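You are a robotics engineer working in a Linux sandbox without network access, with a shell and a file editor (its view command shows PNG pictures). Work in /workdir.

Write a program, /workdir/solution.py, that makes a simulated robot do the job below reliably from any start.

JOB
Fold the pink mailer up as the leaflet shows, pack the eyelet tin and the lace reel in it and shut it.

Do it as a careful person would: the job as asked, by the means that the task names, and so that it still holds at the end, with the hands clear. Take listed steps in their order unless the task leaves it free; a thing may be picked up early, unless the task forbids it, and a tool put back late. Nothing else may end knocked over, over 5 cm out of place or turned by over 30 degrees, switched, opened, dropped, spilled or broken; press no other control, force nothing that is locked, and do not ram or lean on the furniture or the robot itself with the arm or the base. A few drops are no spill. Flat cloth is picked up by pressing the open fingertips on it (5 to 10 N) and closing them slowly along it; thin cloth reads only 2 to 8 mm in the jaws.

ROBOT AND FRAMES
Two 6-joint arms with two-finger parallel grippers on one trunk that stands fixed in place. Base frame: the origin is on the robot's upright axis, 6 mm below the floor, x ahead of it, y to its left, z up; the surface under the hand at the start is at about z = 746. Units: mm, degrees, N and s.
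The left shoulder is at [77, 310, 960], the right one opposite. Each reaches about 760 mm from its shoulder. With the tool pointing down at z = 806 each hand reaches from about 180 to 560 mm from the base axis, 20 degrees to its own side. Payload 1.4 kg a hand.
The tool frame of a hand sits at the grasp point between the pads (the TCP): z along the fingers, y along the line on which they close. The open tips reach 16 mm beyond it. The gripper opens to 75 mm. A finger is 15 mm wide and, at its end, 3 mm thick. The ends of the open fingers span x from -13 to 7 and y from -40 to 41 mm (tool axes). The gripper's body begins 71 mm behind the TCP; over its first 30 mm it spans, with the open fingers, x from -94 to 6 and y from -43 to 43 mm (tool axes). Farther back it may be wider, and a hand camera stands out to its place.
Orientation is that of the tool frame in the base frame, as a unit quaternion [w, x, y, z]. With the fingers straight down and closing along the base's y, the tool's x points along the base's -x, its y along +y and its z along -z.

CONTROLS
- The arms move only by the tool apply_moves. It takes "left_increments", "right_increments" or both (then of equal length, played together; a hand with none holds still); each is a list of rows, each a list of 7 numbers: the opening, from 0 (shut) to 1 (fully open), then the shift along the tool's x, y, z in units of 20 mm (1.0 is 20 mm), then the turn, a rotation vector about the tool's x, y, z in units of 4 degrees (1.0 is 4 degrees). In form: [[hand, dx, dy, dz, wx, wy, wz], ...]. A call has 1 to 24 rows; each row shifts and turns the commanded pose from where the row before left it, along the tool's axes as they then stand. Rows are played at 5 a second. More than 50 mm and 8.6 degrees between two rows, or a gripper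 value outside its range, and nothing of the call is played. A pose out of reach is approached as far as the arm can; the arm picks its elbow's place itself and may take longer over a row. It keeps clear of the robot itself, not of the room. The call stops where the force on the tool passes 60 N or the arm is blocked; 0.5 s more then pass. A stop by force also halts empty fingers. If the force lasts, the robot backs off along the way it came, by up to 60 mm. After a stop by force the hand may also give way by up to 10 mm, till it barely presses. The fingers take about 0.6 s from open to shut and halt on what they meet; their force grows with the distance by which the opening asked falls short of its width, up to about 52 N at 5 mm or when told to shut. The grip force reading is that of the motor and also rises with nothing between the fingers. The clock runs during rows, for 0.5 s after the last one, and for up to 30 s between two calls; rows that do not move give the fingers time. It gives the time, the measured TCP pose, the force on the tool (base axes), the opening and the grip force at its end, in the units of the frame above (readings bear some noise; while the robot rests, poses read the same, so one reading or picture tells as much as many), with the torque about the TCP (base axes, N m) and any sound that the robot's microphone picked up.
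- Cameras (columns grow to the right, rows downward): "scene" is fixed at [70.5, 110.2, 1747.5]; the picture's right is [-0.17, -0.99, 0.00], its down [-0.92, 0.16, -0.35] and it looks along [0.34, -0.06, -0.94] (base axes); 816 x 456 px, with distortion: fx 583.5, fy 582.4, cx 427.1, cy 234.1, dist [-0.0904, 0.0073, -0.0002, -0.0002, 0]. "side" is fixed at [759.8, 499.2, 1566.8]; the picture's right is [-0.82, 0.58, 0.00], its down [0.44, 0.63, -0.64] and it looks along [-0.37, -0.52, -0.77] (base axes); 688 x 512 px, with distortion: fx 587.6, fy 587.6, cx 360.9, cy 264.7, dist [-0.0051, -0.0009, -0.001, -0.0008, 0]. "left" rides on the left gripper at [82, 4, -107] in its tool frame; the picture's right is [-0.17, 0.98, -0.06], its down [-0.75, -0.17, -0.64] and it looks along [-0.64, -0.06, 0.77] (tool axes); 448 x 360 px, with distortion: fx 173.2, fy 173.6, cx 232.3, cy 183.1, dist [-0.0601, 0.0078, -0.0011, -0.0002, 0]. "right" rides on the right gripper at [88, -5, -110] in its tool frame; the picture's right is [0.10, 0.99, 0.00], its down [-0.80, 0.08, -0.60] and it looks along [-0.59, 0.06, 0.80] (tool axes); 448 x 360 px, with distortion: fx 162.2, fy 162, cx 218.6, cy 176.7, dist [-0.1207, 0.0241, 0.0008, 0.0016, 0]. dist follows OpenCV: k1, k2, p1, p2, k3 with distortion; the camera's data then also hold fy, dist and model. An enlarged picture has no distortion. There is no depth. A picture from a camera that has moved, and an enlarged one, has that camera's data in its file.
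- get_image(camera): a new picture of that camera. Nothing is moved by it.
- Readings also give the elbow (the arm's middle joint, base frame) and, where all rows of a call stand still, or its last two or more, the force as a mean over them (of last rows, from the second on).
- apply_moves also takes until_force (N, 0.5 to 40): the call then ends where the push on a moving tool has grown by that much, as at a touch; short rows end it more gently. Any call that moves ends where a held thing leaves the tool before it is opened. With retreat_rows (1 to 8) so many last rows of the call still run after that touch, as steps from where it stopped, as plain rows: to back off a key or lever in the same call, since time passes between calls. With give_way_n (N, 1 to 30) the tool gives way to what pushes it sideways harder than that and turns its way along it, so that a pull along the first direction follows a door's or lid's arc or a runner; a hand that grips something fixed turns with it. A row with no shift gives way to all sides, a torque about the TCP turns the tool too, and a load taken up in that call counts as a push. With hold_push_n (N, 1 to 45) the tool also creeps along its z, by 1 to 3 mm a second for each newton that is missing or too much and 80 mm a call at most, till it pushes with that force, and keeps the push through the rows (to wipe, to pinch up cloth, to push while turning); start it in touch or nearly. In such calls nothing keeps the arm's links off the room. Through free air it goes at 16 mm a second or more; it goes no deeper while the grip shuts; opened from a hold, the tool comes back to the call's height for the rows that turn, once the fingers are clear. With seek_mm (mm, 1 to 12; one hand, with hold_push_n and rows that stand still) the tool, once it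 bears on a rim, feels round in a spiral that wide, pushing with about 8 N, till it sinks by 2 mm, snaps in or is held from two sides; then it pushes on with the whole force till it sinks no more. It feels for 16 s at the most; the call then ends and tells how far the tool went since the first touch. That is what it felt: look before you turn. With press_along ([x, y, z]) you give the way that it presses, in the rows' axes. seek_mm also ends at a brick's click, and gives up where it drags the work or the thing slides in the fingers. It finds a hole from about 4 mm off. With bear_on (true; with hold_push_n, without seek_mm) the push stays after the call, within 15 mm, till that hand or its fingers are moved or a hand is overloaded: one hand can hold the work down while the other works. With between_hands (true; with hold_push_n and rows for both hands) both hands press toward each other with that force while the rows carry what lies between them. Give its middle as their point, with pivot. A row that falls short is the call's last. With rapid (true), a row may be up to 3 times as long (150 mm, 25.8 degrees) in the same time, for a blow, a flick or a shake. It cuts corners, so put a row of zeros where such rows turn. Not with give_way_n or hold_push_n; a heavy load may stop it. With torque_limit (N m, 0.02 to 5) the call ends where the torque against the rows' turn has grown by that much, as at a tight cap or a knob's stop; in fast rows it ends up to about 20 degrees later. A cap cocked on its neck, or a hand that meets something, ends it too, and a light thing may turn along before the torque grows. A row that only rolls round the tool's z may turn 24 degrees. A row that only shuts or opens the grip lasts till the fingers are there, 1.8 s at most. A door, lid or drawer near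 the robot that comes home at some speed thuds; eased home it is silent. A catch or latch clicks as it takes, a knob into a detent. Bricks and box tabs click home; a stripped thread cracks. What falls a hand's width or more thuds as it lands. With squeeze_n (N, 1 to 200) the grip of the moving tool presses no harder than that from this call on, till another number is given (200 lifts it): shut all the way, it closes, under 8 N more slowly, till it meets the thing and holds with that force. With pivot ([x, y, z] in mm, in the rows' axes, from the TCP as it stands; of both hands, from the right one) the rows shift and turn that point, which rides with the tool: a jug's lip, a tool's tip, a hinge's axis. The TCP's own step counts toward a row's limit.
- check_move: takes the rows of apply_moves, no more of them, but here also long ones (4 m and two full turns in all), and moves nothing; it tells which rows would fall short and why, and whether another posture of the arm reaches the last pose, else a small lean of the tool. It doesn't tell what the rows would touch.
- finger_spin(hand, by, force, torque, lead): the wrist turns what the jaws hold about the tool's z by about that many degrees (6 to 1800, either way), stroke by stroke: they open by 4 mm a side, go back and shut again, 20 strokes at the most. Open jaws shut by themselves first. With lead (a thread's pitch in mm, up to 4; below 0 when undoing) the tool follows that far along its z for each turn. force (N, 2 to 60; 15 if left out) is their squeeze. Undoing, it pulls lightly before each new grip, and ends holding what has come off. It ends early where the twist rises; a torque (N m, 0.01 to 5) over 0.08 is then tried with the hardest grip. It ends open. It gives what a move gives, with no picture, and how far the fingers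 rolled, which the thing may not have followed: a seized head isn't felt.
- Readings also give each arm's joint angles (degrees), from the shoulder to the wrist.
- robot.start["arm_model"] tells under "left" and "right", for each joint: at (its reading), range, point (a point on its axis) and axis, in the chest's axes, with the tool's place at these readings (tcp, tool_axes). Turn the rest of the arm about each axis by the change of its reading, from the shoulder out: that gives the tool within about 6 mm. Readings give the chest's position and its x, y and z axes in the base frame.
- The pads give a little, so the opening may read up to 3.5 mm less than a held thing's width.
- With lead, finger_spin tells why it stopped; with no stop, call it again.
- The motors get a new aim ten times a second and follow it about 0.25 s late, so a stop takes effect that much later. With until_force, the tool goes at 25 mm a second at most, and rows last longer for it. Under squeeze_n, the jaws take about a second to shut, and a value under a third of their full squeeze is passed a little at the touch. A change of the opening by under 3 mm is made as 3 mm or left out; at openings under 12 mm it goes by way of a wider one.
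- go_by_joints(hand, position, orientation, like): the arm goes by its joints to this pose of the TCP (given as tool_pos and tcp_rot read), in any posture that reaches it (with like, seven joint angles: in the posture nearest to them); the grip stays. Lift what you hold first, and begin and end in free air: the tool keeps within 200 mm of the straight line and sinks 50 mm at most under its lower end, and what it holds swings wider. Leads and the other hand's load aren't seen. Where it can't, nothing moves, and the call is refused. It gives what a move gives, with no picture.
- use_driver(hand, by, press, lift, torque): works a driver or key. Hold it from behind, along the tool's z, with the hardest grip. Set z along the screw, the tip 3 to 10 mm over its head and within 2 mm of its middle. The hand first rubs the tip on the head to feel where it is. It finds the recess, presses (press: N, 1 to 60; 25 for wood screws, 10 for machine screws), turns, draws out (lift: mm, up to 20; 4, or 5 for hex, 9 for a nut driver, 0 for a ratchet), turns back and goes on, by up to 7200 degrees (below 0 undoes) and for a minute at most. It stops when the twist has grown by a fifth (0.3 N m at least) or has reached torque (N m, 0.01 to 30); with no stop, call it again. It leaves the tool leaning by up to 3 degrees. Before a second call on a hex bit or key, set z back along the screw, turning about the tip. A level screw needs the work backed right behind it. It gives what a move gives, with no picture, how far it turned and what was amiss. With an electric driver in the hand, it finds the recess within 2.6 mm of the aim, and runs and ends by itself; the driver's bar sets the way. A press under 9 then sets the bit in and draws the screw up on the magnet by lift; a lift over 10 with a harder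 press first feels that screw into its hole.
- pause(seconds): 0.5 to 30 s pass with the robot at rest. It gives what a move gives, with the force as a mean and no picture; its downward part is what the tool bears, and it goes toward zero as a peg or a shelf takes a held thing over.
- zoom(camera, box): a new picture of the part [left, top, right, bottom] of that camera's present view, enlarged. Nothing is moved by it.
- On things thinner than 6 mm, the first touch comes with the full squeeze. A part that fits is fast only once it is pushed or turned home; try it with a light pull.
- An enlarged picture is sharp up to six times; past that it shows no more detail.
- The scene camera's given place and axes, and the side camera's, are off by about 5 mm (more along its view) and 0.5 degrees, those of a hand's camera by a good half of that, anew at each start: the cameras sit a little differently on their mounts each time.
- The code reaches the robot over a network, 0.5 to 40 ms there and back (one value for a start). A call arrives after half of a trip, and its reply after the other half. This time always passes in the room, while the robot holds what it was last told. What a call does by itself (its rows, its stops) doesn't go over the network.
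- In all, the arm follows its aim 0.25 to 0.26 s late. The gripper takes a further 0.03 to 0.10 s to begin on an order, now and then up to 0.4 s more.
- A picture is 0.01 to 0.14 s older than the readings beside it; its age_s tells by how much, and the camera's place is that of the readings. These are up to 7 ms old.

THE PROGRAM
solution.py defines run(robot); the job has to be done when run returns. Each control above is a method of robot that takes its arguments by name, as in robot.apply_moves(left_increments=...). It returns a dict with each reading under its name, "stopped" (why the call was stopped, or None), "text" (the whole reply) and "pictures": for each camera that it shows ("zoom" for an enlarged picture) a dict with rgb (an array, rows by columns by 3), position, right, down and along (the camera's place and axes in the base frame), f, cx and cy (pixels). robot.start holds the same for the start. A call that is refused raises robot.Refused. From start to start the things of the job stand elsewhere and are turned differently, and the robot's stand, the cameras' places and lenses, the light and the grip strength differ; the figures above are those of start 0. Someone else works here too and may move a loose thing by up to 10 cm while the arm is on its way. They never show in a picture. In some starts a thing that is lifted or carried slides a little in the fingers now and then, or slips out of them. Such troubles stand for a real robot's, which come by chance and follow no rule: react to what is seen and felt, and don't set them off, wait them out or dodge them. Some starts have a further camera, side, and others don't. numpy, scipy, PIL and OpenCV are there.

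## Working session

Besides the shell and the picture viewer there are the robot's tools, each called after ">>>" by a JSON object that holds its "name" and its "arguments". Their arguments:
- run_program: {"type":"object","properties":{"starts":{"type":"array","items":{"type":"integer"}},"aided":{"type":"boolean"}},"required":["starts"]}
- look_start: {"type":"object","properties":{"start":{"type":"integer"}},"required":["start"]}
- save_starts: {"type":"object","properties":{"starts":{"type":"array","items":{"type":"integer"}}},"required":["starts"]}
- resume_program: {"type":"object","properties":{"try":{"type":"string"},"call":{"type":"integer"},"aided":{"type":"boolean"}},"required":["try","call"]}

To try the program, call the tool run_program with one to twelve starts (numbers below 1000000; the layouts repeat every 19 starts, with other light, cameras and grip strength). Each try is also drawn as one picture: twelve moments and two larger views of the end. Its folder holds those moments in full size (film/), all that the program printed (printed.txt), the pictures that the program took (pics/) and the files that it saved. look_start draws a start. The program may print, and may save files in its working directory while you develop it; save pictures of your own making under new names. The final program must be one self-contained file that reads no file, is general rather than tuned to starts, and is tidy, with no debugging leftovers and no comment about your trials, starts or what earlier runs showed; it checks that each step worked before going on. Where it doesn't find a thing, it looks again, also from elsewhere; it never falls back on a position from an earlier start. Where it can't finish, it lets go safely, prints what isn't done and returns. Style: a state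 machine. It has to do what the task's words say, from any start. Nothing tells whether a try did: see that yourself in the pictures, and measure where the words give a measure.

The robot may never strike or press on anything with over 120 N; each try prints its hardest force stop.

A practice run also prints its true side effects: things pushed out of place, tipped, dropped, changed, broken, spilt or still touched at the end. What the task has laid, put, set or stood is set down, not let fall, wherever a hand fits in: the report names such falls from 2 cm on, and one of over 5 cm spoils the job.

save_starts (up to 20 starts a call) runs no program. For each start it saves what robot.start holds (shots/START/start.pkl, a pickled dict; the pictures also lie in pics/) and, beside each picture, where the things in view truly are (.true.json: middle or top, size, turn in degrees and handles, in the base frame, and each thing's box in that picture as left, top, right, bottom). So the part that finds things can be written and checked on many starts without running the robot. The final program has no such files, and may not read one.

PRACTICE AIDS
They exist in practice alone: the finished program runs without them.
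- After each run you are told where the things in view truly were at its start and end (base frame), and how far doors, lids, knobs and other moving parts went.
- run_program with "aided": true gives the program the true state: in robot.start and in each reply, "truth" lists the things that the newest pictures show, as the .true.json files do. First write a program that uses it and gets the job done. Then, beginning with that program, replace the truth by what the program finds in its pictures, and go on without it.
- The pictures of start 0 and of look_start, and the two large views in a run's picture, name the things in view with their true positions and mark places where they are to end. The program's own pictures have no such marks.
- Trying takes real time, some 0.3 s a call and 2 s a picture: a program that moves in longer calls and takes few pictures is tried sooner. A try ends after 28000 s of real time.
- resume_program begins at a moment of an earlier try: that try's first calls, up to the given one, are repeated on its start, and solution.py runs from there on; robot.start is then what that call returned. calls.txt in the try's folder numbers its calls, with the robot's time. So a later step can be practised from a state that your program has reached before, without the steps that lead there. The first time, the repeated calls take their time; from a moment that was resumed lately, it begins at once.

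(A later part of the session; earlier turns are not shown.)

```bash
cd /workdir && wc -l src/*.py dbg/dbg.py && cat mk.sh ml.sh s.sh t.sh p.sh && cat src/a_kin.py src/d_arm.py
```

```text
  128 src/a_kin.py
   64 src/b_card.py
  142 src/c_see.py
  114 src/c_tfit.py
  114 src/c_utable.py
  228 src/d_arm.py
   77 src/e_cal.py
  140 src/g_job.py
  428 src/h_fold.py
  339 src/i_room.py
  114 src/j_lid.py
  144 src/z_run.py
  129 dbg/dbg.py
 2161 total
# usage: mk.sh "<cfg dict>" [mark.pkl] [extra.py]
cd /workdir; python3 - "$1" "$2" > /tmp/res.py <<'PY'
import sys
print('\nCFG=dict(%s)'%sys.argv[1]); print('RESUME=',repr(open(sys.argv[2],'rb').read()) if sys.argv[2] else None)
PY
cat src/*.py /tmp/res.py dbg/dbg.py $3 > solution.py; python3 tools/mock2.py 2>&1 | grep -v '\^\^' | tail -${N:-25}; date
cd /workdir; for k in $*; do echo $k; done | xargs -P2 -I{} sh -c 'Q=1 python3 tools/mock2.py {} > /tmp/m{}.txt 2>&1'; for k in $*; do printf "$k: "; grep -v "inner!': -1}\|^end\|^left: \[\]\|^mock\|^shift\|^move" /tmp/m$k.txt | sed 's/  choose //;s/shift_mailer.*m=/shift m=/;s/ m=10//;s/ [0-3]s$//;s/best_spot //' | tr -d "'" | uniq | tr '\n' ';'; echo; done
# usage: s.sh runprefix : brief summary of each try
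cd /workdir; for d in runs/$1*/; do echo "## $d"; grep -E "^MARK|^  see|^  thing|^  choose|TROUBLE|TEXT|^[a-zN].*: |^W |^The " $d/log.txt | grep -v "${2:-zzzz}" | sed -E "s/ +/ /g; s/ t=[0-9]+$//; s/ the / /g; s/\. / /g; s/\.\]/]/g; s/ m=10//; s/ [0-9]s$//; s/choose //; s/'//g; s/left/L/g; s/right/R/g; s/see [0-9]+/=>/" | cut -c1-260 | awk '/^MARK/{printf "\n%s",substr($0,6);next}{printf "%s",$0}END{print ""}'; tail -3 $d/printed.txt; done; date
# usage: t.sh try from to : trace between two marks
cd /workdir; sed -n "/^MARK $2 /,/^MARK $3 /p" runs/$1/log.txt | cut -c1-220 | sed -E 's/[lr][fb]e=(8[7-9]|9[0-2])\b ?//g; s/([lr]o|front|back)=(89|90|91)\b ?//g; s/[lr]t=(79|8[0-7])\b [lr]i=(9[3-9]|100)\b ?//g; s/ +/ /g; s/\.0\b//g; s/\. / /g'
# usage: p.sh dir cols w pattern first count
cd /workdir; python3 tools/mont.py v/m.png $2 $3 $(ls runs/$1*/pics/*.png | grep -E "$4" | tail -n $5 | head -n ${6:-99})
import contextlib
import itertools
import re
from collections import Counter, namedtuple

import cv2
import numpy as np
from scipy.ndimage import gaussian_filter1d
from scipy.optimize import least_squares
from scipy.spatial.distance import cdist
from scipy.spatial.transform import Rotation

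HANDS = ('left', 'right')
SIGN = {'left': 1, 'right': -1}
OTHER = {'left': 'right', 'right': 'left'}
EX, EY, EZ = np.eye(3)
DOWN = np.diag([-1.0, 1.0, -1.0])


# ---------------------------------------------------------------- geometry

def vec(*values):
    return np.array(values, float)


def unit(v):
    v = np.asarray(v, float)
    return v / (np.linalg.norm(v, axis=-1, keepdims=True) + 1e-12)


def turn(degrees):
    """Rotation matrix of a rotation vector given in degrees."""
    return cv2.Rodrigues(np.radians(np.asarray(degrees, float)))[0]


def turn_of(matrix):
    return np.degrees(Rotation.from_matrix(matrix).as_rotvec())


def frame(rotation=np.eye(3), origin=(0, 0, 0)):
    pose = np.eye(4)
    pose[:3, :3] = rotation
    pose[:3, 3] = origin
    return pose


def inverse(pose):
    return frame(pose[:3, :3].T, -pose[:3, :3].T @ pose[:3, 3])


def apply(pose, points):
    return np.asarray(points, float) @ pose[:3, :3].T + pose[:3, 3]


def about(point, degrees):
    """The motion that turns by a rotation vector about a point."""
    rotation = turn(degrees)
    return frame(rotation, point - rotation @ point)


# ---------------------------------------------------------------- arm kinematics

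WRIST = vec(-44, 0, -166.3)
JOINT_LOW = vec(-148, -88, 2, -88, 2, -118)
JOINT_HIGH = vec(173, 118, 175, 88, 178, 118)
JOINT_HOME = vec(0, 0, 90, 0, 90, 0)


def chain(hand, q):
    """Tool pose, joint places and joint axes at the joint angles q."""
    s = SIGN[hand]
    links = [vec(60, 300 * s, 960), vec(20, 0, 0), vec(0, 0, 264), vec(245, 0, 60), vec(74, 0, 0), vec(0, 0, 0)]
    local_axes = [-s * EZ, EY, EY, EY, s * EZ, -s * EX]
    place, rotation, places, axes = np.zeros(3), np.eye(3), [], []
    for link, axis, angle in zip(links, local_axes, q - JOINT_HOME):
        place = place + rotation @ link
        places.append(place)
        axes.append(rotation @ axis)
        rotation = rotation @ turn(axis * angle)
    rotation = rotation @ np.column_stack([-EZ, EY, EX])
    return frame(rotation, place - rotation @ WRIST), np.array(places), np.array(axes)


def joints_for(hand, pose):
    """Joint angles for a tool pose, and how many degrees they stay inside their limits."""
    s = SIGN[hand]
    wrist = apply(pose, WRIST) - vec(60, 300 * s, 960)
    heading = np.degrees(np.arctan2(wrist[1], wrist[0]))
    tool = turn(-heading * EZ) @ pose[:3, :3]
    pitch = np.arctan2(-tool[2, 2], tool[0, 2])
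    swing = np.degrees(np.arcsin(np.clip(tool[1, 2], -1, 1)))
    rest = turn(-swing * EZ) @ turn(-np.degrees(pitch) * EY) @ tool
    roll = np.degrees(np.arctan2(rest[2, 1], rest[1, 1]))
    out = np.hypot(wrist[0], wrist[1]) - 20 - 74 * np.cos(pitch)
    up = wrist[2] + 74 * np.sin(pitch)
    upper, fore, span = 264.0, np.hypot(245, 60), np.hypot(out, up)
    bend = np.arccos(np.clip((span ** 2 - upper ** 2 - fore ** 2) / (2 * upper * fore), -1, 1))
    shoulder = np.degrees(np.arctan2(out, up) - np.arctan2(fore * np.sin(bend), upper + fore * np.cos(bend)))
    elbow = np.degrees(bend + np.arctan2(60, 245))
    q = vec(-s * heading, shoulder, elbow, np.degrees(pitch) - shoulder - elbow + 90, 90 + s * swing, -s * roll)
    return q, min(np.min(q - JOINT_LOW), np.min(JOINT_HIGH - q), (upper + fore - 8 - span) / 2)


CHEST_FRONT, CHEST_TOP = 150, 835
HAND_BALLS = np.array([(0, 0, 10, 7), (-10, 0, -10, 17), (-22, 0, -35, 28), (-44, 0, -112, 30), (-44, 0, -140, 30),
                       (85, 0, -115, 21), (50, 0, -125, 12), (15, 0, -125, 12)]
                      + [(x, y, -72, 26) for x in (-14, -72) for y in (-21, 21)], float)


def arm_balls(hand, q):
    """Middles and radii of balls that cover the hand, the wrist motors and the forearm."""
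    pose, places, axes = chain(hand, q)
    out = SIGN[hand] * axes[4]
    arm = [places[4], places[4] + 40 * out, places[4] + 75 * out, places[3],
           *(places[3] + k * (places[2] - places[3]) for k in (0.2, 0.4, 0.6))]
    return np.vstack([apply(pose, HAND_BALLS[:, :3]), arm]), np.r_[HAND_BALLS[:, 3], 36, 38, 38, 42, 32, 32, 32]


def chest_gap(balls):
    middles, radii = balls
    beyond = middles[:, [0, 2]] - (CHEST_FRONT, CHEST_TOP)
    plate = np.linalg.norm(np.maximum(beyond, 0), axis=1) + np.minimum(beyond.max(1), 0)
    post = np.hypot(middles[:, 0] - 60, abs(middles[:, 1]) - 300) - 50 + np.maximum(middles[:, 2] - 1000, 0)
    return (np.minimum(plate, post) - radii).min()


def arm_gap(one, other):
    return (np.linalg.norm(one[0][:, None] - other[0], axis=2) - one[1][:, None] - other[1]).min()


# ---------------------------------------------------------------- moving the arms

TIP = vec(0, 0, 16)
NO_FORCE = vec(0, 0, 0)
STIFFNESS = vec(80, 80, 80, 10, 10, 10)
FRICTION = vec(0.23, 0.23, 0.23, 0.42, 0.45, 0.38)
DROOP = vec(0, 0.015, 0.015, 0, 0, 0)
LINK_MASSES = (1.4, 0.9, 0.46, 0.4, 0.7)
CHEST_ROOM = 22


class Trouble(Exception):
    """A step can't go on as planned."""


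def reading(reply, hand):
    w, x, y, z = reply[hand + '_tcp_rot']
    return frame(Rotation.from_quat([x, y, z, w]).as_matrix(), reply[hand + '_tool_pos'])


def blend(first, last, share, point=TIP):
    """A pose between two others, with the given point of the tool on a straight line."""
    rotation = first[:3, :3] @ turn(share * turn_of(first[:3, :3].T @ last[:3, :3]))
    return frame(rotation, (1 - share) * apply(first, point) + share * apply(last, point) - rotation @ point)


def rows_between(first, last, millimetres, degrees):
    step = inverse(first) @ last
    return int(np.ceil(max(np.linalg.norm(step[:3, 3]) / millimetres, np.linalg.norm(turn_of(step[:3, :3])) / degrees)))


def joint_torques(places, axes, point, force):
    return (np.cross(point - places, force) * axes).sum(1) / 1000


def weight_torques(hand, q):
    pose, places, axes = chain(hand, q)
    middles = [*(places[1:4] + places[2:5]) / 2, places[4], apply(pose, (-44, 0, -90))]
    return sum(joint_torques(places, axes, middle, -9.81 * mass * EZ) * (np.arange(6) <= link)
               for link, (middle, mass) in enumerate(zip(middles, LINK_MASSES), 1))


def error_causes(hand, q, lag=np.zeros(6)):
    """What parts the true joint angles from their readings: offset, sag, play under weight, play when driven."""
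    weight = weight_torques(hand, q)
    return np.array([np.ones(6), weight, np.tanh(weight / 0.05), np.tanh(lag / 0.1)])


class Arm:
    """One arm, its calibration and the moves that are queued for it."""

    def __init__(self, hand, start):
        self.hand, self.sign = hand, SIGN[hand]
        self.errors, self.stand = np.zeros((4, 6)), np.eye(4)
        self.read = self.commanded = self.aim = self.goal = reading(start, hand)
        self.mount = inverse(self.read) @ camera_pose(start['pictures'][hand])
        self.width = self.grip = min(start[hand + '_gripper_width'], 75)
        self.q, self.lead = joints_for(hand, self.read)[0], np.zeros(6)
        self.work, self.point, self.force = np.eye(4), TIP, NO_FORCE
        self.queue = []

    def joints(self):
        """The joint readings and the causes of their errors."""
        q = joints_for(self.hand, self.read)[0]
        return q, error_causes(self.hand, q, joints_for(self.hand, self.commanded)[0] - q)

    def pose(self):
        q, causes = self.joints()
        return self.stand @ chain(self.hand, q + (self.errors * causes).sum(0))[0]

    def place(self):
        """Where the tool's working point is, in the frame of the work."""
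        return apply(inverse(self.work) @ self.pose(), self.point)

    def lag(self):
        return apply(inverse(self.work) @ self.goal, self.point) - self.place()

    def joints_at(self, pose):
        return joints_for(self.hand, inverse(self.stand) @ pose)

    def holds(self, least, most):
        return least < self.width < most

    def balls(self, q):
        middles, radii = arm_balls(self.hand, q)
        return apply(self.stand, middles), radii

    def joints_near(self, pose):
        """Joint angles for a pose; at the end of its reach the hand leans a little toward the shoulder."""
        tip = apply(pose, self.point)
        axis = unit(np.cross(tip - (60, 300 * self.sign, 0), EZ))
        for lean in np.arange(0, 12, 0.5):
            q, room = self.joints_at(about(tip, lean * axis) @ pose)
            if room > 0:
                return q
        raise Trouble(f'the {self.hand} arm does not reach')

    def to(self, place=None, rotation=None, point=None, grip=None, force=NO_FORCE, pace=25, swing=7, rows=1):
        """Queues a straight move of the working point in the frame of the work, pushing with a force at its end."""
        self.point = self.point if point is None else vec(*point)
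        self.grip = self.grip if grip is None else grip
        now = inverse(self.work) @ self.goal
        place = apply(now, self.point) if place is None else vec(*place)
        rotation = now[:3, :3] if rotation is None else rotation
        first, last = self.goal, self.work @ frame(rotation, place - rotation @ self.point)
        before, after = self.force, self.work[:3, :3] @ vec(*force)
        count = max(rows, rows_between(first, last, pace, swing))
        for share in np.arange(1, count + 1) / count:
            self.add(blend(first, last, share, self.point), before + share * (after - before), pace >= 40 and share < 1)

    def by(self, shift, **how):
        self.to(apply(inverse(self.work) @ self.goal, self.point) + shift, **how)

    def read_joints(self, q):
        """What the joints read where they truly have these angles, and the torques of the arm's weight."""
        causes = error_causes(self.hand, q)
        return q - (self.errors * causes).sum(0), causes[1]

    def yielding(self, q, point, force):
        """How far the soft joints give way when a point of the tool pushes with a force."""
        pose, places, axes = chain(self.hand, q)
        return np.degrees(joint_torques(places, axes, apply(pose, point), force) / STIFFNESS)

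    def add(self, goal, force, on_the_way):
        """Queues the command under which the arm comes to a pose and pushes there. A mere way may bend round the chest."""
        q, weight = self.read_joints(self.joints_near(goal))
        friction = FRICTION + 0.055 * abs(weight)
        self.lead = np.clip(self.lead + 8 * (q - self.q), -friction, friction)
        for share in (1, 0.8, 0.6, 0.3, 0):
            aim = q + self.lead + self.yielding(q, self.point, force * (share, share, 1)) - DROOP * weight
            if chest_gap(arm_balls(self.hand, aim)) > CHEST_ROOM:
                self.goal, self.force, self.q = goal, force, q
                self.queue.append((chain(self.hand, aim)[0], self.grip, q))
                return
        if not on_the_way:
            raise Trouble(f'the {self.hand} hand would come too near the chest')
        self.add(frame(origin=(4, 0, 4)) @ goal, force, True)

    def row(self, aim, grip):
        step = inverse(self.commanded) @ aim
        self.commanded = aim
        return [float(np.clip(grip / 75, 0, 1)), *step[:3, 3] / 20, *turn_of(step[:3, :3]) / 4]


class Body:
    """Both arms and the calls that move them."""

    def __init__(self, robot):
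        self.robot = robot
        self.arms = {hand: Arm(hand, robot.start) for hand in HANDS}
        self.left, self.right = self.arms.values()
        self.news = ''

    def take(self, reply):
        self.news += reply['text']
        for hand, arm in self.arms.items():
            arm.read, arm.width = reading(reply, hand), reply[hand + '_gripper_width']

    def pause(self, seconds):
        self.take(self.robot.pause(seconds=seconds))

    def check_apart(self):
        paths = [[arm.balls(2 * q - arm.read_joints(q)[0]) for *_, q in arm.queue or [(arm.q,)]] for arm in self.arms.values()]
        for row in range(max(map(len, paths))):
            if arm_gap(*(path[min(row, len(path) - 1)] for path in paths)) < -4:
                raise Trouble('the arms would meet')

    def play(self, loaded=False, **options):
        """Plays the queued moves of both arms together, and goes on where card only slipped in the fingers."""
        self.check_apart()
        while self.left.queue or self.right.queue:
            moving = [arm for arm in self.arms.values() if arm.queue]
            rows, steps = {arm.hand: [] for arm in moving}, []
            for step in range(max(len(arm.queue) for arm in moving)):
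                targets = [(arm, arm.commanded, *arm.queue[min(step, len(arm.queue) - 1)][:2]) for arm in moving]
                count = max(1, *(rows_between(first, last, 45, 8.4) for _, first, last, _ in targets))
                if len(steps) + count > 24:
                    break
                steps += [step] * count
                for arm, first, last, grip in targets:
                    rows[arm.hand] += [arm.row(blend(first, last, (k + 1) / count), grip) for k in range(count)]
            reply = self.robot.apply_moves(**{hand + '_increments': rows[hand] for hand in rows}, **options)
            self.take(reply)
            stop = re.search(r'row (\d+)', reply['stopped'] or '')
            played = steps[min(int(stop[1]), len(steps)) - 1 if stop else -1] + 1
            for arm in moving:
                arm.aim, arm.queue = arm.queue[:played][-1][0], arm.queue[played:]
            if reply['stopped']:
                options = {}
                for arm in self.arms.values():
                    arm.commanded, arm.queue = arm.read, arm.queue or [(arm.aim, arm.grip, arm.q)]
                if loaded or 'left the tool' not in reply['stopped']:
                    raise Trouble(reply['stopped'])
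            elif 'out of reach' in reply['text']:
                self.find_commanded()
                raise Trouble('an arm fell short of its aim')

    def find_commanded(self):
        """Makes the poses where the hands are the commanded ones."""
        for hand, arm in self.arms.items():
            x, y, z, w = Rotation.from_matrix(arm.read[:3, :3]).as_quat()
            arm.commanded = arm.read
            with contextlib.suppress(self.robot.Refused):
                self.take(self.robot.go_by_joints(hand=hand, position=arm.read[:3, 3].tolist(), orientation=[w, x, y, z]))

    def forget_moves(self):
        for arm in self.arms.values():
            arm.queue, arm.goal, arm.force, arm.q = [], arm.pose(), NO_FORCE, arm.joints()[0]


def sin(degrees):
    return np.sin(np.radians(degrees))


def cos(degrees):
    return np.cos(np.radians(degrees))


def across(arm, back=0, out=0):
    """The jaws close along y, the camera is toward the robot; the hand leans back and out to its own side."""
    return turn(-arm.sign * out * EX) @ turn(-back * EY) @ DOWN


def along(arm, out=0, back=0):
    """The jaws close along x, the camera is on the outside; the hand leans out to its own side and back."""
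    return turn(-back * EY) @ turn(-arm.sign * out * EX) @ turn(-arm.sign * 90 * EZ) @ DOWN
```

```bash
cd /workdir && cat src/g_job.py src/h_fold.py
```

```text
# ---------------------------------------------------------------- what the job knows

BLANK_BOX = np.array([(x, y, 0) for x in (-135, 285) for y in (-230, 230)], float)
BLANK_DOTS = np.argwhere(BLANK_PANELS[::24, ::24]) * 24
DOT_PANELS = np.r_[CUT_PANELS[::3], BLANK_PANELS[tuple(BLANK_DOTS.T)] - 1]
DOT_POINTS = np.vstack([CUT_POINTS[::3], BLANK_PLAN.xy[tuple(BLANK_DOTS.T)] @ np.eye(2, 3)])
GOOD_MATCH = 0.65


class Job:
    """The robot, and what it knows of the mailer, the table and the things to pack."""

    def __init__(self, robot):
        self.robot, self.body = robot, Body(robot)
        self.left, self.right = self.body.left, self.body.right
        self.scene_fix = np.eye(4)
        self.overview = self.mailer = self.table = None
        self.angles = dict.fromkeys(PANELS, 0.0)
        self.things = dict.fromkeys(MARKINGS)
        self.packed, self.moved_aside = {}, set()

    def other(self, arm):
        return self.body.arms[OTHER[arm.hand]]

    def set_mailer(self, pose):
        self.mailer = self.left.work = self.right.work = pose

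    def card(self):
        """Points all over the mailer as it stands."""
        return on_panels(placed_panels(self.mailer, self.angles)[DOT_PANELS], DOT_POINTS)

    def loose_things(self):
        return {name: thing for name, thing in self.things.items() if thing and name not in self.packed}

    def scene(self, points=None):
        """A new view of the scene camera, enlarged round the points if some are given."""
        if points is None:
            picture = self.robot.get_image(camera='scene')['pictures']['scene']
        else:
            picture = self.robot.zoom(camera='scene', box=self.overview.box_round(points))['pictures']['zoom']
        return View(picture, self.scene_fix @ camera_pose(picture))

    def hand_view(self, arm):
        return View(self.robot.get_image(camera=arm.hand)['pictures'][arm.hand], arm.pose() @ arm.mount)

    def stand_back(self, *arms):
        """Queues the way to where a hand is clear of the mailer and its camera watches it."""
        x, y, z = self.mailer[:3, 3]
        for arm in arms:
            arm.work = frame(origin=(np.clip(x, 300, 400), np.clip(y, -80, 80), z))
            arm.to((30, 230 * arm.sign, 130), across(arm, 0, 50), TIP, pace=40, swing=8)
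            arm.work = self.mailer

    def see_mailer(self, moved):
        """The mailer's pose and crease angles by new views, and those views."""
        views = [self.scene(apply(self.mailer, np.vstack([BLANK_BOX, (50, 0, 230)]))),
                 self.hand_view(self.left), self.hand_view(self.right)]
        evidence = [Evidence(view, self.mailer[:3, 3], view is views[0]) for view in views]
        return *fit_mailer(evidence, self.mailer, self.angles, moved), views

    def glance(self, crease):
        """Looks where the mailer has got to while a hand holds it by this panel."""
        pose, angles, _ = self.see_mailer([crease])
        if np.linalg.norm(pose[:3, 3] - self.mailer[:3, 3]) < 20:
            self.set_mailer(pose)
            self.angles[crease] = angles[crease]

    def look(self, moved=()):
        """Takes the hands clear and looks at the mailer and the things."""
        self.stand_back(self.left, self.right)
        self.body.play()
        pose, self.angles, views = self.see_mailer(moved)
        self.set_mailer(pose)
        for name, thing in self.loose_things().items():
            if not any(self.spot(name, view, thing.place, 170) for view in views):
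                self.spot(name, self.scene())

    def spot(self, name, view, *near):
        """Looks for a thing in a view, and notes where it is. Tells whether it was found."""
        thing = find_thing(view, self.table, name, *near)
        self.things[name] = thing if thing.match > GOOD_MATCH else None
        x, y, _ = apply(inverse(self.mailer), thing.place)
        if self.things[name] and abs(x) < 35 and abs(y) < 55 and min(self.angles[hand + ' outer'] for hand in HANDS) > 80:
            self.packed[name] = y
        return bool(self.things[name])


def sight_blank(job, rough):
    """The flat blank's pose as the scene camera sees it."""
    view = job.scene(apply(rough, BLANK_BOX))
    told, view.pose = view.pose, inverse(rough) @ view.pose
    if not sight_flat_blank(view, (16, 8, 5, 3, 2)):
        raise Trouble('the flat mailer is not where it was seen')
    return told @ inverse(view.pose)


def survey(job):
    """Finds the flat blank, calibrates the scene camera and both arms on it, and maps the table."""
    park(job.body, job.left, job.right)
    job.overview = job.scene()
    rough, score = find_flat_blank(job.overview, vec(400, 0), TABLE_HEIGHT)
    if score < 12:
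        raise Trouble('the flat mailer is not in sight')
    seen = sight_blank(job, rough)
    blank = frame(turn(turn_of(seen[:3, :3]) * EZ), seen[:3, 3])
    fix = blank @ inverse(seen)
    job.scene_fix, job.overview.pose = fix @ job.scene_fix, fix @ job.overview.pose
    for arm in (job.left, job.right):
        model = calibrate_arm(job.body, arm, blank)
        if abs(apply(sight_blank(job, blank), BLANK_BOX) - apply(blank, BLANK_BOX))[:, :2].max() > 3:
            raise Trouble('the flat mailer was moved')
        arm.errors, arm.stand, arm.mount = model
        job.body.forget_moves()
    job.overview = job.scene()
    job.table = Table(job.overview, blank)
    job.set_mailer(blank)
    for name in job.things:
        if job.spot(name, job.overview):
            job.table.free(job.things[name].place)


def seek_things(job):
    """Looks for missing things with the arms out of the way, then enlarged, then from the hands."""
    def views():
        park(job.body, job.left, job.right)
        yield job.scene()
        for x, y in itertools.product((330, 580), (0, 280, -280)):
            if job.overview.holds(job.overview.pixels((x, y, job.table.height))):
                yield job.scene(vec(x, y, job.table.height) + 180 * vec((1, 1, 0), (1, -1, 0), (-1, 1, 0), (-1, -1, 0)))
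        for arm in (job.left, job.right):
            for x, y in ((300, 400), (430, 380), (430, 230)):
                arm.to((x, y * arm.sign, job.table.height + 130), DOWN, TIP, 74, pace=40)
                job.body.play()
                yield job.hand_view(arm)

    for view in views():
        if all([job.things[name] or job.spot(name, view) for name in job.things]):
            return


# ---------------------------------------------------------------- folding the tray

CORNER = vec(6.5, 0, 16)
PINCH = vec(0, 0, 8)
SETTING_TIME = 6


def press_down(arm, x, y, grip, rotation=None):
    """Queues holding the card on the table with both fingertips."""
    arm.to((x, y, 110), along(arm, 38) if rotation is None else rotation, CORNER, grip, pace=40)
    arm.to((x, y, 10))
    arm.to((x, y, CARD / 2), force=-EZ, pace=3)
    arm.to(force=-14 * EZ, rows=3)


def let_up(arm):
    arm.to(rows=3)
    arm.by(10 * EZ, pace=5)
    arm.by(100 * EZ)


def pinch(body, arm, place, squeeze=18):
    """Shuts the fingers on one layer of card."""
    arm.to(place, grip=0, rows=7)
    body.play(squeeze_n=squeeze)
    if not arm.holds(0.8, 4):
        body.pause(1)
    if not arm.holds(0.8, 5):
        raise Trouble(f'the {arm.hand} fingers missed the card')


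class Hinge:
    """A flat panel that turns about a crease: a point of the crease, the way the panel runs and its length."""

    def __init__(self, point, way, length):
        self.point, self.way, self.length = vec(*point, 0), vec(*way, 0), length
        self.axis = np.cross(self.way, EZ)

    def turned(self, angle, out, up=0):
        return turn(angle * self.axis) @ (out * self.way + up * EZ)

    def place(self, angle, out, up=0):
        return self.point + self.turned(angle, out, up)

    def angle_of(self, place):
        return np.degrees(np.arctan2(place[2] + 1, (place - self.point) @ self.way))

    def pad(self, rotation, height=0):
        """The point on the shut fingers that faces the panel's edge, at a height over their tips."""
        x, y, _ = -self.way @ rotation
        return 6.5 if max(x, -rotation[2, 0]) > 0.1 else 0.7, np.sign(y) * (3 + 0.135 * height), 16 - height


def lift_edge(body, arm, hinge, rotation, top, push=5, roll=0.6):
    """Presses a fingertip against a flat panel's cut edge and lifts the panel by friction to an angle."""
    length, way = hinge.length, hinge.way
    arm.to(hinge.place(0, length + 8, 90), rotation, hinge.pad(rotation), 0, pace=40)
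    arm.to(hinge.place(0, length + 8, 5))
    body.play()
    arm.to(hinge.place(0, length + 5, -2.5), force=-EZ, pace=2)
    arm.to(hinge.place(0, length + 4, -2.5), force=-6 * EZ)
    body.play()
    for out, inward, down in ((3, 0, 2.5), (-1, 2, 2.5), (-2, push + 2, 3), (-2, push + 2, 5), (-2, push, 3)):
        arm.to(hinge.place(0, length + out, -3), force=-inward * way - down * EZ, pace=2)
    body.play()
    reached = aim = 0
    lift = push / 4
    for _ in range(8):
        for aim in np.linspace(aim, min(reached + 18, top + 3), 4)[1:]:
            arm.to(hinge.place(aim, length - 2, -1.5), turn(roll * min(aim, 55) * hinge.axis) @ rotation,
                   force=hinge.turned(aim, -push, lift), pace=9, swing=5)
        body.play()
        reached = hinge.angle_of(arm.place())
        lift += 0.1 * (aim - reached)
        if reached > top - 3:
            break
    for out in (0, 3, 12):
        arm.to(hinge.place(min(reached, top + 5), length + out))
    arm.by(hinge.turned(top, 8), rotation=rotation)


def push_over(body, arm, hinge, rotation, rest, leans, push, end=174):
    """Lays a panel that stands a little open over flat, and holds it there till its crease has set."""
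    def leaning(angle):
        return turn(-np.interp(angle, (90, 150), leans) * hinge.axis) @ rotation

    length, way = hinge.length, hinge.way
    height = min(length * sin(rest) - 2, 12)
    edge = hinge.place(rest, length, -1.5)
    arm.to(edge + 12 * way + 10 * EZ, leaning(0), hinge.pad(rotation, height), 0)
    arm.to(edge + 10 * way)
    body.play()
    arm.to(edge + 3 * way, pace=3)
    arm.to(edge, force=-2 * way, pace=3)
    arm.to(force=-push * way)
    body.play()
    for angle in np.arange(rest + 5, 91, 7):
        inward = np.interp(angle, (50, 80), (push, 0))
        arm.to(hinge.place(angle, length - 1, -1.5), force=hinge.turned(angle, -inward, 1.5), pace=12)
    for angle in (*range(100, end - 1, 9), end, end):
        arm.to(hinge.place(angle, length - height, -1.5), leaning(angle), hinge.pad(rotation),
               force=hinge.turned(angle, 0, angle / 30), pace=12)
    body.play()
    body.pause(SETTING_TIME)
    for angle in np.linspace(end - 14, 0.43 * end, 7):
        arm.to(hinge.place(angle, length - height, -1.5), leaning(angle), pace=15)
    arm.by(60 * EZ)


def fold_back_ear(job, arm):
    holder, s = job.other(arm), arm.sign
    hinge = Hinge((75, 75 * s), (0, s), 45)
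    press_down(holder, 0, -50 * s, 45)
    job.body.play()
    lift_edge(job.body, arm, hinge, turn(20 * s * EZ) @ across(arm), 42, 5, 0.5)
    push_over(job.body, arm, hinge, across(arm), 15, (12, 0), 4)
    job.stand_back(arm)
    job.body.play()
    let_up(holder)
    job.angles[arm.hand + ' back ear'] = 102


def on_back_ear(arm, angle):
    return vec(49, 75 * arm.sign, 0) + turn(-angle * EY) @ vec(39, 0, 29)


def swing_back_wall(job, arm, back, end):
    """Pinches the standing back ear and turns the back wall up by it. The hand keeps its hold."""
    start = job.angles['back']
    beside = on_back_ear(arm, start) - 4 * arm.sign * EY
    arm.to(beside + turn(-back * EY) @ vec(-15, 0, 70), across(arm, back), PINCH, 30, pace=40)
    arm.to(beside + turn(-back * EY) @ vec(0, 0, 30))
    arm.to(beside, pace=10)
    job.body.play()
    pinch(job.body, arm, on_back_ear(arm, start))
    for angle in np.linspace(start, end, int((end - start) / 5) + 2):
        arm.to(on_back_ear(arm, angle), across(arm, back + angle - start), force=turn(-angle * EY) @ vec(-0.6, 0, 0.8))
    job.body.play()
    job.angles['back'] = end


def leave_pinch(arm, grip=24):
    """Queues opening the fingers, drawing them up along the card and going out to the hand's own side."""
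    jaws = arm.goal[:3, 1] @ arm.work[:3, :3]
    arm.to(grip=grip, rows=3)
    arm.by(55 * unit(EZ - jaws[2] * jaws))
    arm.by((0, 30 * arm.sign, 15))


def raise_back_wall(job):
    start = job.angles['back']
    back = max(start - 38, -8)
    press_down(job.left, -25, 35, 36)
    job.body.play()
    swing_back_wall(job, job.right, back, start + 50 - back)
    job.body.pause(SETTING_TIME)
    leave_pinch(job.right)
    job.stand_back(job.right)
    job.body.play()
    let_up(job.left)
    job.angles['back'] *= 0.45


def tip_on_lid(job, arm):
    """Presses the back wall flat, so that the base rocks up off the table."""
    hinge, start = Hinge((49, 15 * arm.sign), (1, 0), 61), job.angles['back']
    arm.to(hinge.place(start, 50, 12) + 60 * EZ, along(arm, 38), CORNER + 16 * arm.sign * EY, 29, pace=40)
    arm.to(hinge.place(start, 50, 12))
    for angle in np.linspace(start, 0, 9):
        arm.to(hinge.place(angle, 50, CARD / 2), pace=6)
    arm.to(force=-10 * EZ, rows=2)


def raise_front_wall(job):
    """Takes the front wall in the air, and keeps it up while the base comes down again."""
    body, arm, holder = job.body, job.right, job.left

    def hold(base, wall, out=42):
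        return vec(49 - 98 * cos(base) - out * cos(wall), 36 * arm.sign, 98 * sin(base) + out * sin(wall))

    tip_on_lid(job, holder)
    start, steep = job.angles['back'], 60
    job.angles.update(base=start)
    body.play()
    rotation = along(arm, 35, 90 - steep)
    arm.to(hold(start, start) + 55 * vec(-cos(steep), 0, sin(steep)), rotation, PINCH, 60, pace=40)
    arm.to(hold(start, start), pace=15)
    body.play(squeeze_n=200)
    for angle in np.linspace(start, steep, 5):
        arm.to(hold(angle, angle), grip=np.interp(angle, (start, steep), (60, 20)))
    pinch(body, arm, None, 22)
    let_up(holder)
    job.stand_back(holder)
    body.play()
    for share in np.linspace(0, 1, 12):
        wall = steep + share * (95 - steep)
        arm.to(hold(steep * (1 - share), wall), along(arm, 35, 90 - wall), force=-3 * share * EZ)
    job.angles.update(base=0, back=start)
    body.play()
    arm.to(hold(0, 78), along(arm, 35, 12))
    leave_pinch(arm, 50)
    job.angles['front'] = 55


def fold_front_wall(job):
    arm, holder = job.right, job.left
    press_down(holder, 22, 5, 30, along(holder, 38, -8))
    holder.to(force=(-2, 0, -15))
    job.body.play()
    arm.to((-100, -30, 100), along(arm, 35), CORNER, 0, pace=40)
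    push_over(job.body, arm, Hinge((-49, -30), (-1, 0), 61.5), along(arm, 35), job.angles['front'], (0, 28), 1.5, 150)
    job.stand_back(arm)
    job.body.play()
    let_up(holder)
    job.angles['front'] = 100


def hold_front_wall(job, arm):
    """Holds the mailer down by its front wall, and that upright."""
    hinge = Hinge((-49, 48 * arm.sign), (-1, 0), 61.5)
    above = hinge.place(job.angles['front'], 110)
    arm.to(above, along(arm, 36), TIP, 46, pace=40)
    arm.to(hinge.place(job.angles['front'], 45) - 8 * arm.sign * EY - 4 * EZ, pace=15)
    job.body.play()
    arm.to(hinge.place(91, 41) - 8 * arm.sign * EY, along(arm, 36, -1))
    pinch(job.body, arm, None)
    arm.to(force=-8 * EZ, rows=2)
    job.body.play()
    job.angles['front'] = 91


def brace(holder, arm, share=1):
    """Queues for the holding hand the force that meets the other hand's push."""
    push = share * arm.force @ holder.work[:3, :3]
    holder.to(force=(-push[0], -push[1], holder.force[2]), rows=len(arm.queue) - len(holder.queue))


def lead(job, arm, places, axes, rotations, force):
    """Pushes held card along a path. The aim stays just ahead of the finger, and the force follows its lag."""
    holder, last, aim, reached = job.other(arm), len(places) - 1, 0, 0
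    for _ in range(last):
        for aim in range(aim + 1, min(reached + 3, last) + 1) or [aim]:
            arm.to(places[aim], rotations[aim], force=axes[aim] @ force)
        brace(holder, arm)
        job.body.play()
        lag = arm.lag() - holder.lag() * (1, 1, 0)
        reached = np.linalg.norm(places - (places[aim] - lag), axis=1).argmin()
        force = force + 0.07 * lag @ axes[aim]
        if aim == last and reached >= last - 1:
            return
        if np.linalg.norm(force) > 11:
            break
    raise Trouble(f'the card does not give way to the {arm.hand} finger')


def sweep_flat(job, arm, crease, way, side, radius, rotation, gap=0):
    """Sweeps a flap of an upright panel round with one finger, and pinches it flat on the panel till it has set."""
    body, holder, grip = job.body, job.other(arm), min(74, radius + 24)
    finger = (0, np.sign(rotation[:, 1] @ side) * (grip / 2 + 1.5), 16)

    def ahead(angle):
        return cos(angle) * side - sin(angle) * way

    def behind(angle):
        clear = 1.5 + 3 * abs(cos(angle)) + 9 * abs(sin(angle))
        return crease + radius * ahead(angle - 90) - clear * ahead(angle)

    arm.to(behind(-22) + 75 * EZ, rotation, finger, grip, pace=40)
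    arm.to(behind(-22), pace=15)
    body.play(squeeze_n=200)
    arm.to(behind(0), pace=6)
    angles = range(0, 161, 8)
    lead(job, arm, [behind(angle) for angle in angles],
         [np.column_stack([ahead(angle - 100), ahead(angle - 10)]) for angle in angles], [rotation] * len(angles), vec(0, 2))
    flat = crease - (radius + 4) * way
    for width in range(int(grip) - 10, 14, -10):
        arm.to(flat + (min((behind(160) - crease) @ side, width - 3) - width / 2) * side, point=TIP, grip=width,
               force=-side)
    arm.to(flat + max(gap / 2 - 2, 1.5) * side, grip=gap, rows=6)
    brace(holder, arm)
    body.play(squeeze_n=22)
    body.pause(SETTING_TIME)
    arm.to(flat + 6 * way + 5 * side, grip=24, rows=2)
    arm.to(crease - 12 * way + 4 * side, grip=44, rows=3)
    arm.to(crease + 30 * way, pace=12)
    arm.by(75 * EZ)


def fold_front_ear(job, arm):
    holder, s = job.other(arm), arm.sign
    hold_front_wall(job, holder)
    sweep_flat(job, arm, vec(-49, 75 * s, 18), s * EY, EX, 33, along(arm, 35))
    job.stand_back(arm)
    job.body.play()
    leave_pinch(holder)
    job.angles[arm.hand + ' front ear'] = 102


def inner_wall(arm, outer, top, inner):
    return panel_poses({arm.hand + ' outer': outer, arm.hand + ' top': top, arm.hand + ' inner': inner})[arm.hand + ' inner']


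def follow(job, arm, holder):
    """Shifts the working hand's frame by as much as the holding hand has given way."""
    arm.work = job.mailer @ frame(origin=-holder.lag() * (1, 1, 0))


def lift_side_wall(job, arm):
    """Tilts the mailer to get a finger under its side wall, stands that up and creases its top."""
    body, holder, s = job.body, job.other(arm), arm.sign
    spot, finger = vec(-28, 161 * s, -CARD / 2), vec(6.5, -2 * s, 16)
    hold_front_wall(job, holder)
    held = inverse(job.mailer) @ holder.goal
    tilted = about(vec(0, -205 * s, 0), 10 * s * EX) @ held
    holder.to(apply(tilted, holder.point), tilted[:3, :3], swing=2)
    under = vec(spot[0], 178 * s, 32)
    arm.to(under + (0, 50 * s, 70), across(arm, 20, 45), finger, 0, pace=40)
    arm.to(under + (0, 45 * s, 8))
    body.play()
    arm.to(under, pace=10)
    body.play()
    holder.to(apply(held, holder.point), held[:3, :3], rows=8)
    holder.to(force=-8 * EZ, rows=2)
    arm.to(apply(inner_wall(arm, 55, 0, 0), spot), rows=8, force=(0, -0.7 * s, 0.5))
    for outer in (67, 79, 90):
        arm.to(apply(inner_wall(arm, outer, 0, 0), spot), across(arm, 20, 45 - (outer - 55) / 2), force=-1.5 * s * EY)
    brace(holder, arm)
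    body.play()
    for top in range(10, 101, 15):
        follow(job, arm, holder)
        pose = inner_wall(arm, 90, top, 10)
        arm.to(apply(pose, spot), force=4 * pose[:3, 2] - s * EY, rows=2)
        brace(holder, arm)
        if top % 30 == 10:
            body.play()
    body.pause(SETTING_TIME)
    for angle in (80, 65, 50, 40):
        arm.to(apply(inner_wall(arm, angle, angle, 0), spot), pace=15)
        brace(holder, arm)
    arm.by((0, 25 * s, 40))
    job.stand_back(arm)
    body.play()
    leave_pinch(holder)
    job.angles.update({arm.hand + ' outer': 50, arm.hand + ' top': 50, arm.hand + ' inner': 5})


def stand_outer_wall(job, arm, spot, back):
    """Queues standing the outer wall up: by the inner wall, or with the outer finger if that is bent far over."""
    s, finger = arm.sign, (6.5, -38 * arm.sign, 16)
    outer, top, inner = (job.angles[f'{arm.hand} {name}'] for name in ('outer', 'top', 'inner'))
    if top + inner < 75:
        first = apply(inner_wall(arm, outer - 10, top, inner), spot)
        arm.to(first + 60 * EZ, across(arm, back, 20), finger, 74, pace=40)
        arm.to(first)
        for angle in np.linspace(outer, 90, 6):
            arm.to(apply(inner_wall(arm, angle, top + (angle - outer) / 3, inner), spot), force=(0, -s * angle / 60, -0.5))
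    else:
        arm.to((spot[0], 125 * s, 150), across(arm, back, 34), finger, 74, pace=40)
        arm.to((spot[0], 125 * s, 82))
        arm.to((spot[0], 20 * s, 82), force=-2.5 * s * EY, pace=10)


def roll_side_wall(job, arm):
    """Rolls the inner wall over the ears with one finger, and pinches the two walls together."""
    body, s, back = job.body, arm.sign, 25
    spot = vec(-12, 192 * s, -CARD / 2)

    def roll(top, inner, lean, inward):
        pose = inner_wall(arm, 90, top, inner)
        tip = apply(pose, spot)
        grip = (82 - s * tip[1]) / cos(lean)
        arm.to(tip, across(arm, back, lean), (6.5, -s * grip / 2, 16), grip, (0, -inward * s, 2 * pose[2, 2]), 8, rows=2)

    stand_outer_wall(job, arm, spot, back)
    roll(75, 18, 20, 1.5)
    body.play(squeeze_n=16)
    for step in ((80, 22, 19, 1.5), (85, 28, 17, 1), (88, 40, 14, 1), (86, 55, 10, 0), (84, 70, 6, 0), (78, 84, 0, 0)):
        roll(*step)
    body.play()
    low = 9 + np.clip(arm.lag()[2], -4, 2)
    for squeeze in (26, 36, 46):
        arm.to((spot[0], 70 * s, low), across(arm, back, -2), CORNER, 27, force=-EZ, rows=3)
        arm.to((spot[0], 72 * s, low), grip=0, rows=2)
        arm.to((spot[0], 74 * s, low + 5), across(arm, back, 5), force=EZ, rows=6)
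        body.play(squeeze_n=squeeze)
        if arm.holds(6, 10.5):
            return
    raise Trouble(f'the {arm.hand} walls do not close')


def press_tab_home(job, arm):
    """Draws the pinched inner wall down into its slot, then presses on the wall's top till the tab has clicked."""
    body, holder, s = job.body, job.other(arm), arm.sign
    arm.to(rotation=across(arm, 25), rows=2)
    arm.to(force=-14 * EZ, rows=6)
    body.play(squeeze_n=8)
    arm.to(arm.place(), rows=2)
    leave_pinch(arm, 36)
    leave_pinch(holder)
    job.stand_back(holder)
    arm.to((-15, 150 * s, 85), along(arm, 20, 15), TIP, 24, pace=40)
    arm.to((-8, 80 * s, 80), along(arm, 3))
    arm.to((-8, 73 * s, 68))
    body.play()
    arm.by(arm.lag() * EY - 4 * EZ, force=-EZ, pace=2)
    for force in (16, 24, 32):
        arm.to(force=-force * EZ, rows=5)
        body.play()
        if 'click' in body.news:
            break
    arm.to(rows=3)
    arm.by(15 * EZ, pace=8)
    arm.to((-15, 160 * s, 90), along(arm, 20, 15))
    job.angles.update({arm.hand + ' outer': 90, arm.hand + ' top': 87, arm.hand + ' inner': 93})


def lock_side_wall(job, arm):
    """The other hand holds the back wall upright if it isn't yet, or else the front wall."""
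    if job.angles['back'] < 75:
        swing_back_wall(job, job.other(arm), job.angles['back'] - 37, 87)
        job.glance('back')
    else:
        hold_front_wall(job, job.other(arm))
    job.body.news = ''
    roll_side_wall(job, arm)
    press_tab_home(job, arm)
```

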